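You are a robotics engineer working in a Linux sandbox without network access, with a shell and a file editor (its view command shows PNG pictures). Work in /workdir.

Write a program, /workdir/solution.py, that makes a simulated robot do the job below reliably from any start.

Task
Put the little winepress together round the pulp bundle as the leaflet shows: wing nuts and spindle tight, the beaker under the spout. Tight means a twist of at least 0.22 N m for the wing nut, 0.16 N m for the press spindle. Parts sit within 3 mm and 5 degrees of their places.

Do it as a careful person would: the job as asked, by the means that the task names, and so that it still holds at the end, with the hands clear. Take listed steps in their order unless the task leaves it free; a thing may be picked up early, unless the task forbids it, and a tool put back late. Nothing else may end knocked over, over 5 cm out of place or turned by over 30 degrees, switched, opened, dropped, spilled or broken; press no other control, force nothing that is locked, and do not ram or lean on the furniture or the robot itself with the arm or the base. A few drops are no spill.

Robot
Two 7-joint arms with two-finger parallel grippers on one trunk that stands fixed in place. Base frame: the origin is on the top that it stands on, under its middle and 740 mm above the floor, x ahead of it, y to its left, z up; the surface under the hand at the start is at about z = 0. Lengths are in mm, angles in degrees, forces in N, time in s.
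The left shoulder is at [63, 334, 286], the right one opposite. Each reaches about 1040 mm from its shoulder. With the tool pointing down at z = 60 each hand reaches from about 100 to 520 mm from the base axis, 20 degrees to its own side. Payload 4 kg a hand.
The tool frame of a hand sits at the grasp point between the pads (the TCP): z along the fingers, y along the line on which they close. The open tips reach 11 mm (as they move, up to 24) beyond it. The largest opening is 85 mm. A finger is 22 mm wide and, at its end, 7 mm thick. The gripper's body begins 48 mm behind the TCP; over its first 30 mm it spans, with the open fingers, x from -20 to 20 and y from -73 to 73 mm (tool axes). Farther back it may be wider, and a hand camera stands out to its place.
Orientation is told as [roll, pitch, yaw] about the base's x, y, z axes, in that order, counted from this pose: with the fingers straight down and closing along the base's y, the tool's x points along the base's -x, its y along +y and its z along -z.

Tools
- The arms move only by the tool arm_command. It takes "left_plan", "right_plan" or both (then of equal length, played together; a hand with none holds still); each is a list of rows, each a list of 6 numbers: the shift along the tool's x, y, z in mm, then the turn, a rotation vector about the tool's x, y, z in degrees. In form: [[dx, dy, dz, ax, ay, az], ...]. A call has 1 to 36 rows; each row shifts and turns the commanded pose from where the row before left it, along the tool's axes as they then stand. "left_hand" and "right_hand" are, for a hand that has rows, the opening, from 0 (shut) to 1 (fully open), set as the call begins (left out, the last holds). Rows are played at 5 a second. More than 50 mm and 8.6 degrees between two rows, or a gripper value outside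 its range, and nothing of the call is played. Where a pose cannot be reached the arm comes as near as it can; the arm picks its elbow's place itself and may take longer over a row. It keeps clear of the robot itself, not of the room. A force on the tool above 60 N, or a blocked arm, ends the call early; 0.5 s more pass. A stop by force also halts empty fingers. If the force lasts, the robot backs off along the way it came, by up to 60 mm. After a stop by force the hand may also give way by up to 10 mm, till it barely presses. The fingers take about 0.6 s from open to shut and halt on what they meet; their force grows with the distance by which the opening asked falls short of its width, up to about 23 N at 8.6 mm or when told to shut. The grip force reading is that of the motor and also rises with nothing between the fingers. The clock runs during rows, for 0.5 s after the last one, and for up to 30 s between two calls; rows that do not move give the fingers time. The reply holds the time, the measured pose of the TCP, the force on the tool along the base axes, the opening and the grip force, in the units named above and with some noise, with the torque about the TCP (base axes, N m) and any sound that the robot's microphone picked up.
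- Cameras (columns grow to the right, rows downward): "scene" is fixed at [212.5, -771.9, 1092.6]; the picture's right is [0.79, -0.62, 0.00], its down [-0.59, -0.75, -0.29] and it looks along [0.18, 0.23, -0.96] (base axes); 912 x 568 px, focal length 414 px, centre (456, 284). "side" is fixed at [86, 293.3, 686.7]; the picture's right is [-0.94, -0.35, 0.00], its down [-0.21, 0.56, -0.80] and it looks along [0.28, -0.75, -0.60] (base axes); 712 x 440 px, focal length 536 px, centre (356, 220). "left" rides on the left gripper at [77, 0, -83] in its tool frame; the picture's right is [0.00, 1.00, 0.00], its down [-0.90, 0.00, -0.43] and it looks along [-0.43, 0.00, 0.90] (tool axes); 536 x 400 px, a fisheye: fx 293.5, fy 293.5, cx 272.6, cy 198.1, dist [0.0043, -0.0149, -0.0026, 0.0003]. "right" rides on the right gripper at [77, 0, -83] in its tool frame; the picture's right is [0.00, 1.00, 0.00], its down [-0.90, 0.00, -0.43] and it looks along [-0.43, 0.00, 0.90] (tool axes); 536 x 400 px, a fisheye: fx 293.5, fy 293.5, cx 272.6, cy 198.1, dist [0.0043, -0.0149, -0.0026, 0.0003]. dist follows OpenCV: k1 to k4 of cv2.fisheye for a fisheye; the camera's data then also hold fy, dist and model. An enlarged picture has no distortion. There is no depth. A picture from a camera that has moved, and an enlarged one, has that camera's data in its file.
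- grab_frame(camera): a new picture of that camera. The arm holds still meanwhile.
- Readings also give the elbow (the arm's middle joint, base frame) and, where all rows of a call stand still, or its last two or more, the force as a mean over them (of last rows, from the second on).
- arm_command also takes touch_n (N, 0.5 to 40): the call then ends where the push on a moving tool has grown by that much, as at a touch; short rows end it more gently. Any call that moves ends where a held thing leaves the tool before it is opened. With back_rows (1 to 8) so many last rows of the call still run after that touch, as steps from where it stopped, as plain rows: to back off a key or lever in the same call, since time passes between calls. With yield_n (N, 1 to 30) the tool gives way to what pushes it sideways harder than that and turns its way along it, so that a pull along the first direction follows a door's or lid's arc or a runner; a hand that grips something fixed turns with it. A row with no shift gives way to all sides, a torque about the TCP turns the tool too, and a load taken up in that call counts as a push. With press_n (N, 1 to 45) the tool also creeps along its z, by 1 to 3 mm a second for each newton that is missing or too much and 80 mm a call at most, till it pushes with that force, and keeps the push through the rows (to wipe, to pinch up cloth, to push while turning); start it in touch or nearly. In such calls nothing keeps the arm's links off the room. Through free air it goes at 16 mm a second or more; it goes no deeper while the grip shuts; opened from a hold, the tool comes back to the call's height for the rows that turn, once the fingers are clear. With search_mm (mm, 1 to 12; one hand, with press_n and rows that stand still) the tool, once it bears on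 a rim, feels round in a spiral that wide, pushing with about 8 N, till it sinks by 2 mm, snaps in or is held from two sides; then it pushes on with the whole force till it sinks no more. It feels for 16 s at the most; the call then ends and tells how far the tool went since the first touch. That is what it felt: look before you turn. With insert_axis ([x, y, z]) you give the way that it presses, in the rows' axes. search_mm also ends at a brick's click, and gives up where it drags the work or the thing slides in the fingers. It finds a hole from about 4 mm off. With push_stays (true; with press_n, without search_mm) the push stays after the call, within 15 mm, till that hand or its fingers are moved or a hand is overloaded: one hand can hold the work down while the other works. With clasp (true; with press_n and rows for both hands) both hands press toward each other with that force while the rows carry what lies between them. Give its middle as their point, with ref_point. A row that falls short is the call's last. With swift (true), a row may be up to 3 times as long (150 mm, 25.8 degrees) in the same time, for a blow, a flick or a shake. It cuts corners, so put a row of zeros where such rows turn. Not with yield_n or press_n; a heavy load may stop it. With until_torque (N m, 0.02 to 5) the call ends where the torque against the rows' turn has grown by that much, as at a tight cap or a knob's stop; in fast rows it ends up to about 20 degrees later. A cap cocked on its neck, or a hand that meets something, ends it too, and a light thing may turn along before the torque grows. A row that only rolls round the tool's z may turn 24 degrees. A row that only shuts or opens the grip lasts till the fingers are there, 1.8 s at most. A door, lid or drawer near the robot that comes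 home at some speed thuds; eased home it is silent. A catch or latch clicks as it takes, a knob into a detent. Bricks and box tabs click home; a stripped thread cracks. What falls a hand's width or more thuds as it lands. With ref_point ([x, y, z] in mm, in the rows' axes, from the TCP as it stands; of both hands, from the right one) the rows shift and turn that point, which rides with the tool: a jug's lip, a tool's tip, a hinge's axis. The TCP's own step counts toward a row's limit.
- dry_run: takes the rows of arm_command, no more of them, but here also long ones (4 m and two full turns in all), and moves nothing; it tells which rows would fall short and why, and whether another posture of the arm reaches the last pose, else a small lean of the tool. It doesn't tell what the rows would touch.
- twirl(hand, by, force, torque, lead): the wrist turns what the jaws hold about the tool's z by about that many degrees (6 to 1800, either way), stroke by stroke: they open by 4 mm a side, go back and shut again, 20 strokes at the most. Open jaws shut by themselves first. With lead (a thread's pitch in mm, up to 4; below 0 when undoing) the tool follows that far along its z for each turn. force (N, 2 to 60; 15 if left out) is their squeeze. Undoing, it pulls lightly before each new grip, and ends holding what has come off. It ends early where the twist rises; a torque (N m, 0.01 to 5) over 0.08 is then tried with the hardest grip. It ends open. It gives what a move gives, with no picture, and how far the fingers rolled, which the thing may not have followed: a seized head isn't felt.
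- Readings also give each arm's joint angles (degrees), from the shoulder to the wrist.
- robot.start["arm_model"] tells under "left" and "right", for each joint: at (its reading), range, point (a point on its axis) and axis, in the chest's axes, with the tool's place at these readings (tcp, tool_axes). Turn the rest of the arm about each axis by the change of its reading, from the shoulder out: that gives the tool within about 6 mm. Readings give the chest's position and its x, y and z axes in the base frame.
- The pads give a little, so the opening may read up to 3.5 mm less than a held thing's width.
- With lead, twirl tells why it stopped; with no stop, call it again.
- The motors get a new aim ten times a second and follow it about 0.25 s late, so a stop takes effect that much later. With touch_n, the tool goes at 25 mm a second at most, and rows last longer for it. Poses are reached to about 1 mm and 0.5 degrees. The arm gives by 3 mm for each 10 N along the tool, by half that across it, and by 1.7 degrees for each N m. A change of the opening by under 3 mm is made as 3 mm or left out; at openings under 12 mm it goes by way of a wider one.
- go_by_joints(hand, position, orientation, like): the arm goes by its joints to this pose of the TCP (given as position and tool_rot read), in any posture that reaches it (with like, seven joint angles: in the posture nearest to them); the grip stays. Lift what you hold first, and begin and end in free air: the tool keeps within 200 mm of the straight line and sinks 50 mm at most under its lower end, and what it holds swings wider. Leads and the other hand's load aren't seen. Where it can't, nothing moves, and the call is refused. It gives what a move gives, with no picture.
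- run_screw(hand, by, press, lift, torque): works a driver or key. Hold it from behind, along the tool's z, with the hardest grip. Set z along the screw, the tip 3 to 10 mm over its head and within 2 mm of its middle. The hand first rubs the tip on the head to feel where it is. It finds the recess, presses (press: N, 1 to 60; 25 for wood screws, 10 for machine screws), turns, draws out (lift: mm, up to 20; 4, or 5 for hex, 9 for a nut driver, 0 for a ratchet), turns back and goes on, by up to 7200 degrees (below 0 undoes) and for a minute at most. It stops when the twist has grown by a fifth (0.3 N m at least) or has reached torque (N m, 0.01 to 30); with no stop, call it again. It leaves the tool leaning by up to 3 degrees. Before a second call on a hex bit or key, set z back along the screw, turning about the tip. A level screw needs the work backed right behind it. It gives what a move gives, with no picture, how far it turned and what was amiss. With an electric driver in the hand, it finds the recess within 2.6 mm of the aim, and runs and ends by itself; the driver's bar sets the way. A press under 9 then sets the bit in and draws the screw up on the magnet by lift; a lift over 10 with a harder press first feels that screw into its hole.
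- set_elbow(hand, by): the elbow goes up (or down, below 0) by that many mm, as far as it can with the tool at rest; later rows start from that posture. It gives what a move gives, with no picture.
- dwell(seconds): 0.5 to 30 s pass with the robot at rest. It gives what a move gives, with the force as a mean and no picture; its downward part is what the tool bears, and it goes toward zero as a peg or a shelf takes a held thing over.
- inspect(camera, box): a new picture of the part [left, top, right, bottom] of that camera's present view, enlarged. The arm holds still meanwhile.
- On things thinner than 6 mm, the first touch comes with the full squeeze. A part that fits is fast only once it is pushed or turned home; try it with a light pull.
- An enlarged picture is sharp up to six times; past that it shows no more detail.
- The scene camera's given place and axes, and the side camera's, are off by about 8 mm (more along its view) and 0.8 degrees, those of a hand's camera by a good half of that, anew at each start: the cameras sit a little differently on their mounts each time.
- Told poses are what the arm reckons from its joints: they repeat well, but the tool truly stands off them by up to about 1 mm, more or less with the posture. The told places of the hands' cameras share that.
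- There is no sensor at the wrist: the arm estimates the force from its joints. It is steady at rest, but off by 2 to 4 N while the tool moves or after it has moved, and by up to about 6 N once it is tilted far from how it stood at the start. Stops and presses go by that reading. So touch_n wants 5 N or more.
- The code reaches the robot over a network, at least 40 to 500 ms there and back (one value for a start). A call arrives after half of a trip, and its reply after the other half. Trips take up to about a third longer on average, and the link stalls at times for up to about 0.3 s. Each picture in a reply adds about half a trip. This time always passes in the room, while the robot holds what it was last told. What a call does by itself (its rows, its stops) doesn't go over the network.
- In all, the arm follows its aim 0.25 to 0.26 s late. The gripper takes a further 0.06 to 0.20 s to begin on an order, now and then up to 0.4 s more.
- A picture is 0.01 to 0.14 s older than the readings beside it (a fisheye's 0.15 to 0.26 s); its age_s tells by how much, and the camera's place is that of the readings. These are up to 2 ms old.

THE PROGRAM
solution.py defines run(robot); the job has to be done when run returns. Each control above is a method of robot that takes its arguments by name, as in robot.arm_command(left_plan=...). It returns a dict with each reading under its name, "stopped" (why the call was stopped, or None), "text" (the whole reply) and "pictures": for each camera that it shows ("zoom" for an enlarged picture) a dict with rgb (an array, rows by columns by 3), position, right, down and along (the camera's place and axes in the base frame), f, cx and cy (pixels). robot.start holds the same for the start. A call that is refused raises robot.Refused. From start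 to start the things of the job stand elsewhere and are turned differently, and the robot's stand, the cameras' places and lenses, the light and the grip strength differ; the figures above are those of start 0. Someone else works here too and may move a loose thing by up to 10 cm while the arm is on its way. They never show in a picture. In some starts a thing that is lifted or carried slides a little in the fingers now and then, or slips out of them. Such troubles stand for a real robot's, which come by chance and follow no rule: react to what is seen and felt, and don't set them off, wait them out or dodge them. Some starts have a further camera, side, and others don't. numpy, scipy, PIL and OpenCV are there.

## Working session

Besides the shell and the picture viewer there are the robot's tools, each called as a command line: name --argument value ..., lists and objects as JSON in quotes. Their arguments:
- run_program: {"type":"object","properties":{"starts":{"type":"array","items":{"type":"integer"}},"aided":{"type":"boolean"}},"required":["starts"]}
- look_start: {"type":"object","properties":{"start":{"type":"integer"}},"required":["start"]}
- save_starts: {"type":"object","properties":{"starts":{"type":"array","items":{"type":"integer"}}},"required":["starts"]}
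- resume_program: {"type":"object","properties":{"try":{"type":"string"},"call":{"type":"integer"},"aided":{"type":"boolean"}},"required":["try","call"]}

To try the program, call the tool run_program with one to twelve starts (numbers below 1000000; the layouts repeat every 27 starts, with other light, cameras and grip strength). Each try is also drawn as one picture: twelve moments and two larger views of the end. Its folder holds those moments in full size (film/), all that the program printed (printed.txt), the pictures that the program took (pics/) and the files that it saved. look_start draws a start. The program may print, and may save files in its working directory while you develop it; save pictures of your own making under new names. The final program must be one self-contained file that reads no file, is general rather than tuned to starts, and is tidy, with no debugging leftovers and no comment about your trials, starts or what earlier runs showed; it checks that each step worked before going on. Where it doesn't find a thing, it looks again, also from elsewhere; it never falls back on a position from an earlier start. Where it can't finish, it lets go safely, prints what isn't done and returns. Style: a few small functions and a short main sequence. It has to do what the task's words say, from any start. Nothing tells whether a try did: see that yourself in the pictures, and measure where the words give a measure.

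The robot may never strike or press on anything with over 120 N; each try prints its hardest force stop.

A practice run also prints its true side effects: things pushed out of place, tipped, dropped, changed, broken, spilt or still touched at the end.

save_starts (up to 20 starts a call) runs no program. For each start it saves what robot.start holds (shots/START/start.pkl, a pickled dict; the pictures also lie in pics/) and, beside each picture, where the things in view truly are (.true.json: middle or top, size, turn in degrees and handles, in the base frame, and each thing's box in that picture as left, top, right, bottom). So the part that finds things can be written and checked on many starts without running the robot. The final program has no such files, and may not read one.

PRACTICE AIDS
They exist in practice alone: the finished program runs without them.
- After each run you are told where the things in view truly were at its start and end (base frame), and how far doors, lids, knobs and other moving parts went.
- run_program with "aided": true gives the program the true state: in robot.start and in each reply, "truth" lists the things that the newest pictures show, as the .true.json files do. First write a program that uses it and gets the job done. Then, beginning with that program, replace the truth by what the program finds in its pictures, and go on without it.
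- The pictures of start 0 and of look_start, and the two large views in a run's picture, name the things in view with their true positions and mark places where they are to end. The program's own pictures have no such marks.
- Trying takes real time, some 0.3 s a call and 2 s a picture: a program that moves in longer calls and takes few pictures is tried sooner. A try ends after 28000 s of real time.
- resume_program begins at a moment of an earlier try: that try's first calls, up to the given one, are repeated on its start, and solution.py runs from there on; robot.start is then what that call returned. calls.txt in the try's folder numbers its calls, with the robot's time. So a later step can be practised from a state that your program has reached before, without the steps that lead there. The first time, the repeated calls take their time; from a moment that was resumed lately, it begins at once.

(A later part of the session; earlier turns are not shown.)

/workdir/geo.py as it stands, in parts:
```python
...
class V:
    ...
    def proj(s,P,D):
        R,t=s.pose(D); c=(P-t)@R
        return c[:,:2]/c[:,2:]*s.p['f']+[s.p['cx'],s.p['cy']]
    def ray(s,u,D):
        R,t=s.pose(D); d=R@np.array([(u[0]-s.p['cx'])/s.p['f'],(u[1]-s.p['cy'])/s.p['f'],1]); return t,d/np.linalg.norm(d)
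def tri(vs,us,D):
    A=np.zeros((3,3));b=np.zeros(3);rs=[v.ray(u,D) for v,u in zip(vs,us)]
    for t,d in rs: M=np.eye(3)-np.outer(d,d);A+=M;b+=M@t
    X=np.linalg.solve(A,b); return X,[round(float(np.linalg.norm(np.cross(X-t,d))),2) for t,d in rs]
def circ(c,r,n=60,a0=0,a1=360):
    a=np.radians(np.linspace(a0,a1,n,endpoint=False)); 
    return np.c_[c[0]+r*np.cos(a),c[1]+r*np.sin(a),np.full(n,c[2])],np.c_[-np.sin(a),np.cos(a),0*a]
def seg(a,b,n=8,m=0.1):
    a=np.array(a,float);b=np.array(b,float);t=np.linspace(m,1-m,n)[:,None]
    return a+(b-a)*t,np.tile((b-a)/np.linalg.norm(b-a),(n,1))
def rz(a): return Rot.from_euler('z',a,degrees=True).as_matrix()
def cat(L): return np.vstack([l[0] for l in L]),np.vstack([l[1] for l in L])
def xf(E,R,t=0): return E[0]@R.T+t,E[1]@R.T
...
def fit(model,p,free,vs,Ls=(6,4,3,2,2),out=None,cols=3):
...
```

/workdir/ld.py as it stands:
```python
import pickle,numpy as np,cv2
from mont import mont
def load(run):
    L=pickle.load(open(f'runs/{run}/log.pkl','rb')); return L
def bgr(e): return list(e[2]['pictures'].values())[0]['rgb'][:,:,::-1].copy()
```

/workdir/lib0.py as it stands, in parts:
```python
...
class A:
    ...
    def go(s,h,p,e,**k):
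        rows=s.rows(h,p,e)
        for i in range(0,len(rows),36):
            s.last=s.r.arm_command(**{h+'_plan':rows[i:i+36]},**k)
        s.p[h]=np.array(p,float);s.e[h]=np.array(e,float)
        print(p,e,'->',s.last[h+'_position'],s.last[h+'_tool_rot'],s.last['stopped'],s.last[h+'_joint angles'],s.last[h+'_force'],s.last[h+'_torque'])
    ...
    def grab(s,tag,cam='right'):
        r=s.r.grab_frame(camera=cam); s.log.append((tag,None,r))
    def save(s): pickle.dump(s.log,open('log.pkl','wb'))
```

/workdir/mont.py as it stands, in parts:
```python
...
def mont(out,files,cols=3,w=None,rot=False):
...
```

```bash
cd /workdir; cat > g3.py <<'EOF'
from geo import *
import pickle
L=load('005_start0'); vs=[V(e) for e in L if e[0]=='base']
p=pickle.load(open('my/p1.pkl','rb')); D=np.array([p['D%d'%i] for i in range(6)])
# mean gradient over the (apothem,z) section of the slots, and along the slot
A=np.arange(48,76,0.1); Z=np.arange(55,92,0.1)
def grad(v):
    gx=cv2.Sobel(v.F[...,0],cv2.CV_32F,1,0)/8; gy=cv2.Sobel(v.F[...,0],cv2.CV_32F,0,1)/8; return np.hypot(gx,gy)
G=[grad(v) for v in vs]
def acc(Pl):
    S=0
    for v,g in zip(vs,G):
        for k in range(9):
            u=v.proj(Pl.reshape(-1,3)@rz(p['yaw']-70+40*k).T+[p['x'],p['y'],0],D).reshape(*Pl.shape[:2],2).astype(np.float32)
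            S=S+np.sqrt(cv2.remap(g,u[...,0],u[...,1],cv2.INTER_LINEAR))
    return S
a,z=np.meshgrid(A,Z[::-1])
S=sum(acc(np.dstack([a,0*a+t,z])) for t in (-8,8))
from scipy.ndimage import maximum_filter
for i,j in zip(*np.nonzero((S==maximum_filter(S,(25,9)))&(S>np.percentile(S,75)))): print('a',round(a[i,j],1),'z',round(z[i,j],1),round(S[i,j]))
im=cv2.resize(((S-S.min())/(S.max()-S.min())*255).astype(np.uint8),None,fx=2,fy=2)
# mean top view of one slot
out=[]
for zz in (80,):
    x,y=np.meshgrid(np.arange(-30,30,0.08),np.arange(80,45,-0.08)); Pl=np.dstack([y,x,0*x+zz]); M=0
    for v in vs:
        for k in range(9):
            u=v.proj(Pl.reshape(-1,3)@rz(p['yaw']-70+40*k).T+[p['x'],p['y'],0],D).reshape(*Pl.shape[:2],2).astype(np.float32)
            M=M+cv2.remap(v.rgb,u[...,0],u[...,1],cv2.INTER_LINEAR).astype(float)/90
    out.append(M[:,:,::-1].astype(np.uint8))
mont('my/a.png',[np.dstack([im]*3)]+out,2,600)
EOF
python3 g3.py
```

```text
a 64.3 z 91.9 41
a 57.8 z 91.2 41
a 55.6 z 90.3 42
a 60.1 z 90.2 42
a 68.8 z 89.4 39
a 70.5 z 79.5 79
a 54.8 z 77.2 87
a 64.1 z 77.2 77
a 59.6 z 66.0 44
a 60.5 z 64.0 44
a 71.5 z 61.7 41
a 63.8 z 61.6 59
a 71.1 z 57.3 42
```

View /workdir/my/a.png

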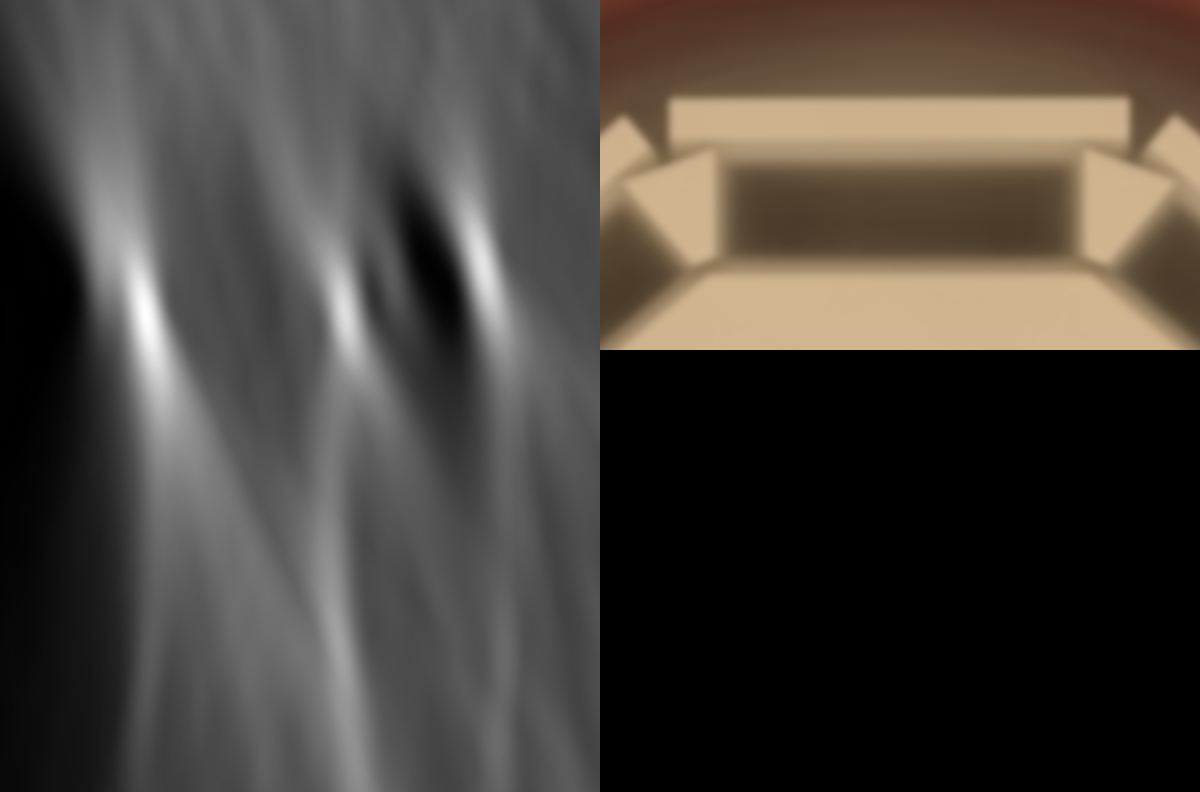

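```bash
cd /workdir; cat > g4.py <<'EOF'
from geo import *
import pickle
L=load('005_start0')
p=pickle.load(open('my/p1.pkl','rb')); Ds=['D%d'%i for i in range(6)]
def cyl(c,r,z0,z1,eye,n=8):
    d=eye[:2]-np.array(c[:2]); dist=np.linalg.norm(d); a=np.arctan2(d[1],d[0]); b=np.arccos(r/dist)
    return cat([seg([c[0]+r*np.cos(a+s*b),c[1]+r*np.sin(a+s*b),z0],[c[0]+r*np.cos(a+s*b),c[1]+r*np.sin(a+s*b),z1],n) for s in (-1,1)])
p.update(ao=70.4,zo=80,ai=54.6,zi=77.5,am=64.3,r1=87,ry=-118,rr1=25,rr2=28,zp=3,pw=33,pe=-150,px=125,pr=9,zs=174,sr=4,zt=202,rf=87,zf=60)
def base(p,v):
    E=[circ([0,0,p['zr']],p['r2'],60,-80,260),circ([0,0,p['zr']],p['r1'],60,-80,260)]
    for k in range(9):
        E+=[xf(cat([seg([p['ao'],-23,p['zo']],[p['ao'],23,p['zo']],8),seg([p['ai'],-16,p['zi']],[p['ai'],16,p['zi']],5),seg([p['am'],-16,p['zi']],[p['am'],16,p['zi']],5)]),rz(-70+40*k))]
    E+=[circ([0,p['ry'],p['zp']],p['rr1'],20,170,370),circ([0,p['ry'],p['zp']],p['rr2'],20,170,370)]
    E+=[seg([-p['pw'],p['pe'],p['zp']],[p['pw'],p['pe'],p['zp']])]+[seg([s*p['pw'],p['pe'],p['zp']],[s*p['pw'],-105,p['zp']]) for s in (-1,1)]
    eye=(v.t-[p['x'],p['y'],0])@rz(p['yaw'])
    for s in (-1,1): E+=[cyl([s*p['px'],0],p['pr'],70,170,eye),circ([s*p['px'],0,p['zs']],p['pr'],16),cyl([s*p['px'],0],p['sr'],180,198,eye,4),circ([s*p['px'],0,p['zt']],3.3,8)]
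    return xf(cat(E),rz(p['yaw']),[p['x'],p['y'],0])
vs=[V(e) for e in L if e[0] in('base','basew')]
fr=['x','y','yaw','zr','r1','r2','ao','zo','ai','zi','am','ry','rr1','rr2','zp','pw','pe','px','pr','zs','sr','zt']
p=fit(base,p,fr+Ds,vs,(5,3,2))
vk=['v%d_%d'%(i,k) for i in range(len(vs)) for k in range(3)]; p.update({k:0. for k in vk})
p=fit(base,p,fr+Ds+vk,vs,(2,2))
p={k:v for k,v in p.items() if k not in vk}
pickle.dump(p,open('my/p2.pkl','wb'))
D=np.array([p[k] for k in Ds])
def at(i,u,z):
    t,d=V(L[i]).ray(u,D); return t+d*(z-t[2])/d[2]
S=536/480
def m(u,c,r): return ((u[0]-480*c)*S,(u[1]-480*r)*S)
print('follower'); q=dict(p,x=246,y=-850,R=53,z=12,cr=12,cz=45,kr=18,kz=42)
fit(lambda p,v:cat([circ([p['x'],p['y'],p['z']],p['R']),circ([p['x'],p['y'],p['cz']],p['cr'],30),circ([p['x'],p['y'],p['kz']],p['kr'],30)]),q,['x','y','R','z','cr','cz','kr','kz'],[V(L[i]) for i in (19,20,21)],(14,8,4,2),'my/f.png')
print('hoop'); q=dict(p,x=440,y=-134,R=71.5,r=55,z=19)
fit(lambda p,v:cat([circ([p['x'],p['y'],p['z']],p['R']),circ([p['x'],p['y'],p['z']],p['r'])]),q,['x','y','R','r','z'],[V(L[i]) for i in (33,34)],(14,8,4,2))
print('beam'); q=dict(p,x=555,y=-824,yaw=11,l=141,w=17,z=18,h=125,hr=5,b1=6.5,b2=12)
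fit(lambda p,v:xf(cat([seg([-p['l'],s*p['w'],p['z']],[p['l'],s*p['w'],p['z']],30) for s in (-1,1)]+[seg([s*p['l'],-17,p['z']],[s*p['l'],17,p['z']]) for s in (-1,1)]+[circ([s*p['h'],0,p['z']],p['hr'],16) for s in (-1,1)]+[circ([0,0,p['z']],p[k],20) for k in ('b1','b2')]),rz(p['yaw']),[p['x'],p['y'],0]),q,['x','y','yaw','l','w','z','h','hr','b1','b2'],[V(L[i]) for i in (24,25)],(6,3,2,2))
def T(name,*a):
    X,e=tri([V(L[i]) for i in a[::2]],a[1::2],D); print(name,X,e); return X
h=T('block hole',22,m((1211,803),2,1),23,m((1627,709),3,1))
print([at(22,m(u,2,1),h[2]) for u in ((1061,667),(1363,667),(1347,924),(1077,924),(1171,803),(1251,803))])
k=T('knot',26,m((1208,1236),2,2),27,m((1686,1240),3,2),28,m((249,239),0,0)); print(at(28,m((211,239),0,0),k[2]),at(28,m((288,239),0,0),k[2]))
print('nut',[at(30,m(u,2,0),11.5) for u in ((1169,283),(1116,270),(1094,221),(1103,179),(1139,177),(1169,228),(1262,226),(1290,173),(1326,173),(1337,219),(1316,266),(1266,282))], [at(30,m(u,2,0),9.5) for u in ((1168,299),(1266,298),(1169,231),(1262,230))])
print('rack',[at(31,m(u,3,0),20) for u in ((1598,108),(1803,136))],[at(32,m(u,0,1),20) for u in ((180,574),(389,696),(106,754))])
T('rack corner',31,m((1598,108),3,0),32,m((106,754),0,1)); T('rack corner',31,m((1803,136),3,0),32,m((180,574),0,1))
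print('spindle',[at(16,m(u,0,0),10) for u in ((245,150),(215,211),(24,156),(130,197),(5,392),(40,181),(97,200))],[at(17,m(u,1,0),10) for u in ((835,242),(767,198),(783,125),(825,20),(580,0))],[at(18,m(u,2,0),10) for u in ((1233,325),(1250,272),(1242,357),(1335,280),(1440,36),(1365,272),(1428,282))])
EOF
python3 g4.py | sed 's/array//g'
```

```text
n 5962 inl 0.92 med 0.32
{'x': 436.5, 'y': -508.47, 'yaw': -87.02, 'zr': 70.84, 'r1': 87.56, 'r2': 91.64, 'ao': 70.49, 'zo': 79.54, 'ai': 54.77, 'zi': 77.2, 'am': 64.02, 'ry': -115.99, 'rr1': 24.39, 'rr2': 27.87, 'zp': 4.69, 'pw': 33.78, 'pe': -146.93, 'px': 124.95, 'pr': 7.86, 'zs': 172.76, 'sr': 3.89, 'zt': 202.68, 'D0': -0.96, 'D1': 1.92, 'D2': -1.61, 'D3': -0.1, 'D4': -0.02, 'D5': -0.35}
n 6020 inl 0.93 med 0.26
{'x': 436.54, 'y': -508.59, 'yaw': -87.43, 'zr': 70.78, 'r1': 87.67, 'r2': 91.77, 'ao': 70.58, 'zo': 79.45, 'ai': 54.84, 'zi': 77.15, 'am': 64.1, 'ry': -116.06, 'rr1': 24.48, 'rr2': 27.9, 'zp': 4.76, 'pw': 33.84, 'pe': -147.16, 'px': 124.92, 'pr': 7.86, 'zs': 173.15, 'sr': 3.86, 'zt': 203.05, 'D0': -0.77, 'D1': 1.84, 'D2': -2.0, 'D3': -0.13, 'D4': -0.13, 'D5': 0.04, 'v0_0': -0.02, 'v0_1': -0.06, 'v0_2': 0.18, 'v1_0': -0.38, 'v1_1': -0.05, 'v1_2': 0.11, 'v2_0': -0.24, 'v2_1': 0.27, 'v2_2': -0.07, 'v3_0': 0.03, 'v3_1': -0.06, 'v3_2': -0.11, 'v4_0': 0.03, 'v4_1': -0.04, 'v4_2': -0.05, 'v5_0': 0.11, 'v5_1': 0.14, 'v5_2': -0.22, 'v6_0': -0.08, 'v6_1': -0.02, 'v6_2': -0.21, 'v7_0': -0.15, 'v7_1': -0.09, 'v7_2': -0.19, 'v8_0': 0.29, 'v8_1': -0.02, 'v8_2': 0.12, 'v9_0': 0.32, 'v9_1': 0.08, 'v9_2': -0.09, 'v10_0': -0.12, 'v10_1': -0.06, 'v10_2': 0.16, 'v11_0': -0.05, 'v11_1': 0.3, 'v11_2': -0.01, 'v12_0': -0.02, 'v12_1': -0.0, 'v12_2': 0.1, 'v13_0': 0.11, 'v13_1': 0.17, 'v13_2': -0.07, 'v14_0': 0.02, 'v14_1': -0.16, 'v14_2':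 0.19, 'v15_0': 0.1, 'v15_1': 0.08, 'v15_2': 0.15}
follower
n 360 inl 0.99 med 0.2
{'x': 246.61, 'y': -849.38, 'R': 51.97, 'z': 13.58, 'cr': 13.12, 'cz': 45.69, 'kr': 17.99, 'kz': 45.13}
hoop
n 239 inl 1.0 med 0.31
{'x': 440.3, 'y': -134.01, 'R': 70.53, 'r': 56.23, 'z': 19.82}
beam
n 296 inl 0.98 med 0.22
{'x': 556.22, 'y': -823.26, 'yaw': 10.57, 'l': 141.05, 'w': 16.86, 'z': 18.09, 'h': 125.56, 'hr': 3.73, 'b1': 6.01, 'b2': 14.53}
block hole [ 368.29 -909.49   30.96] [0.26, 0.26]
[([ 340.74, -936.86,   30.96]), ([ 340.71, -881.4 ,   30.96]), ([ 396.14, -881.15,   30.96]), ([ 396.18, -936.86,   30.96]), ([ 368.46, -917.06,   30.96]), ([ 368.44, -901.46,   30.96])]
knot [ 165.33 -691.05   61.48] [0.04, 0.1, 0.12]
[ 165.44 -701.8    61.48] [ 165.4  -679.83   61.48]
nut [([ 257.19, -510.77,   11.5 ]), ([ 260.11, -520.58,   11.5 ]), ([ 254.34, -528.64,   11.5 ]), ([ 246.81, -531.02,   11.5 ]), ([ 243.12, -525.38,   11.5 ]), ([ 248.4 , -515.85,   11.5 ]), ([ 239.33, -500.98,   11.5 ]), ([ 228.32, -501.37,   11.5 ]), ([ 224.95, -495.56,   11.5 ]), ([ 231.17, -489.49,   11.5 ]), ([ 240.61, -488.49,   11.5 ]), ([ 247.87, -495.11,   11.5 ])] [([ 259.72, -509.58,    9.5 ]), ([ 250.24, -493.66,    9.5 ]), ([ 248.69, -515.75,    9.5 ]), ([ 239.72, -500.69,    9.5 ])]
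rack [([ 297.13, -305.3 ,   20.  ]), ([ 168.09, -289.79,   20.  ])] [([ 318.44, -148.41,   20.  ]), ([ 297.46, -304.68,   20.  ]), ([ 189.26, -130.61,   20.  ])]
rack corner [ 273.08 -238.2   274.92] [60.67, 60.67]
rack corner [ 318.57 -268.66  680.41] [30.39, 30.39]
spindle [([ 380.51, -709.02,   10.  ]), ([ 393.85, -708.06,   10.  ]), ([ 402.62, -745.02,   10.  ]), ([ 399.64, -723.72,   10.  ]), ([ 449.94, -726.84,   10.  ]), ([ 405.5 , -740.23,   10.  ]), ([ 403.38, -728.99,   10.  ])] [([ 377.27, -709.66,   10.  ]), ([ 393.33, -710.67,   10.  ]), ([ 397.94, -724.28,   10.  ]), ([ 401.2 , -744.35,   10.  ]), ([ 441.15, -725.44,   10.  ])] [([ 382.04, -709.09,   10.  ]), ([ 392.94, -708.64,   10.  ]), ([ 376.75, -712.91,   10.  ]), ([ 397.19, -724.83,   10.  ]), ([ 449.04, -727.66,   10.  ]), ([ 400.68, -729.81,   10.  ]), ([ 403.08, -742.07,   10.  ])]
```

```bash
cd /workdir; mkdir -p src
cat lib0.py > solution.py; cat >> solution.py <<'EOF'
def run(robot):
    a=A(robot)
    s=robot.start
    a.go('left',[*a.p['left'][:2],420],[0,0,0]) if a.p['left'][0]<480 else a.go('left',[460,a.p['left'][1],420],[0,0,0])
    a.go('left',[380,330,450],[0,0,30])
    a.go('left',[150,680,450],[0,0,100])
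    S=np.array([60,-330.])
    def pose(az,r=380,z=400): return [float(S[0]+r*np.cos(np.radians(az))),float(S[1]+r*np.sin(np.radians(az))),z],[0,15,az+90]
    p,e=pose(-25)
    if s['right_joint angles'][6]>0: a.e['right'][2]+=360
    a.go('right',[*a.p['right'][:2],400],a.e['right'])
    a.go('right',p,e)
    for az in (-60,-90,-60,-30,0,30,60):
        first=a.e['right'][2]>az+90 and az==-60
        a.go('right',*pose(az))
        if not first:
            r=robot.dwell(seconds=0.5)
            a.grab('survey'); a.log[-1]+=({k:v for k,v in r.items() if k!='text'},)
    a.save()
EOF
```

```text
(no output)
```

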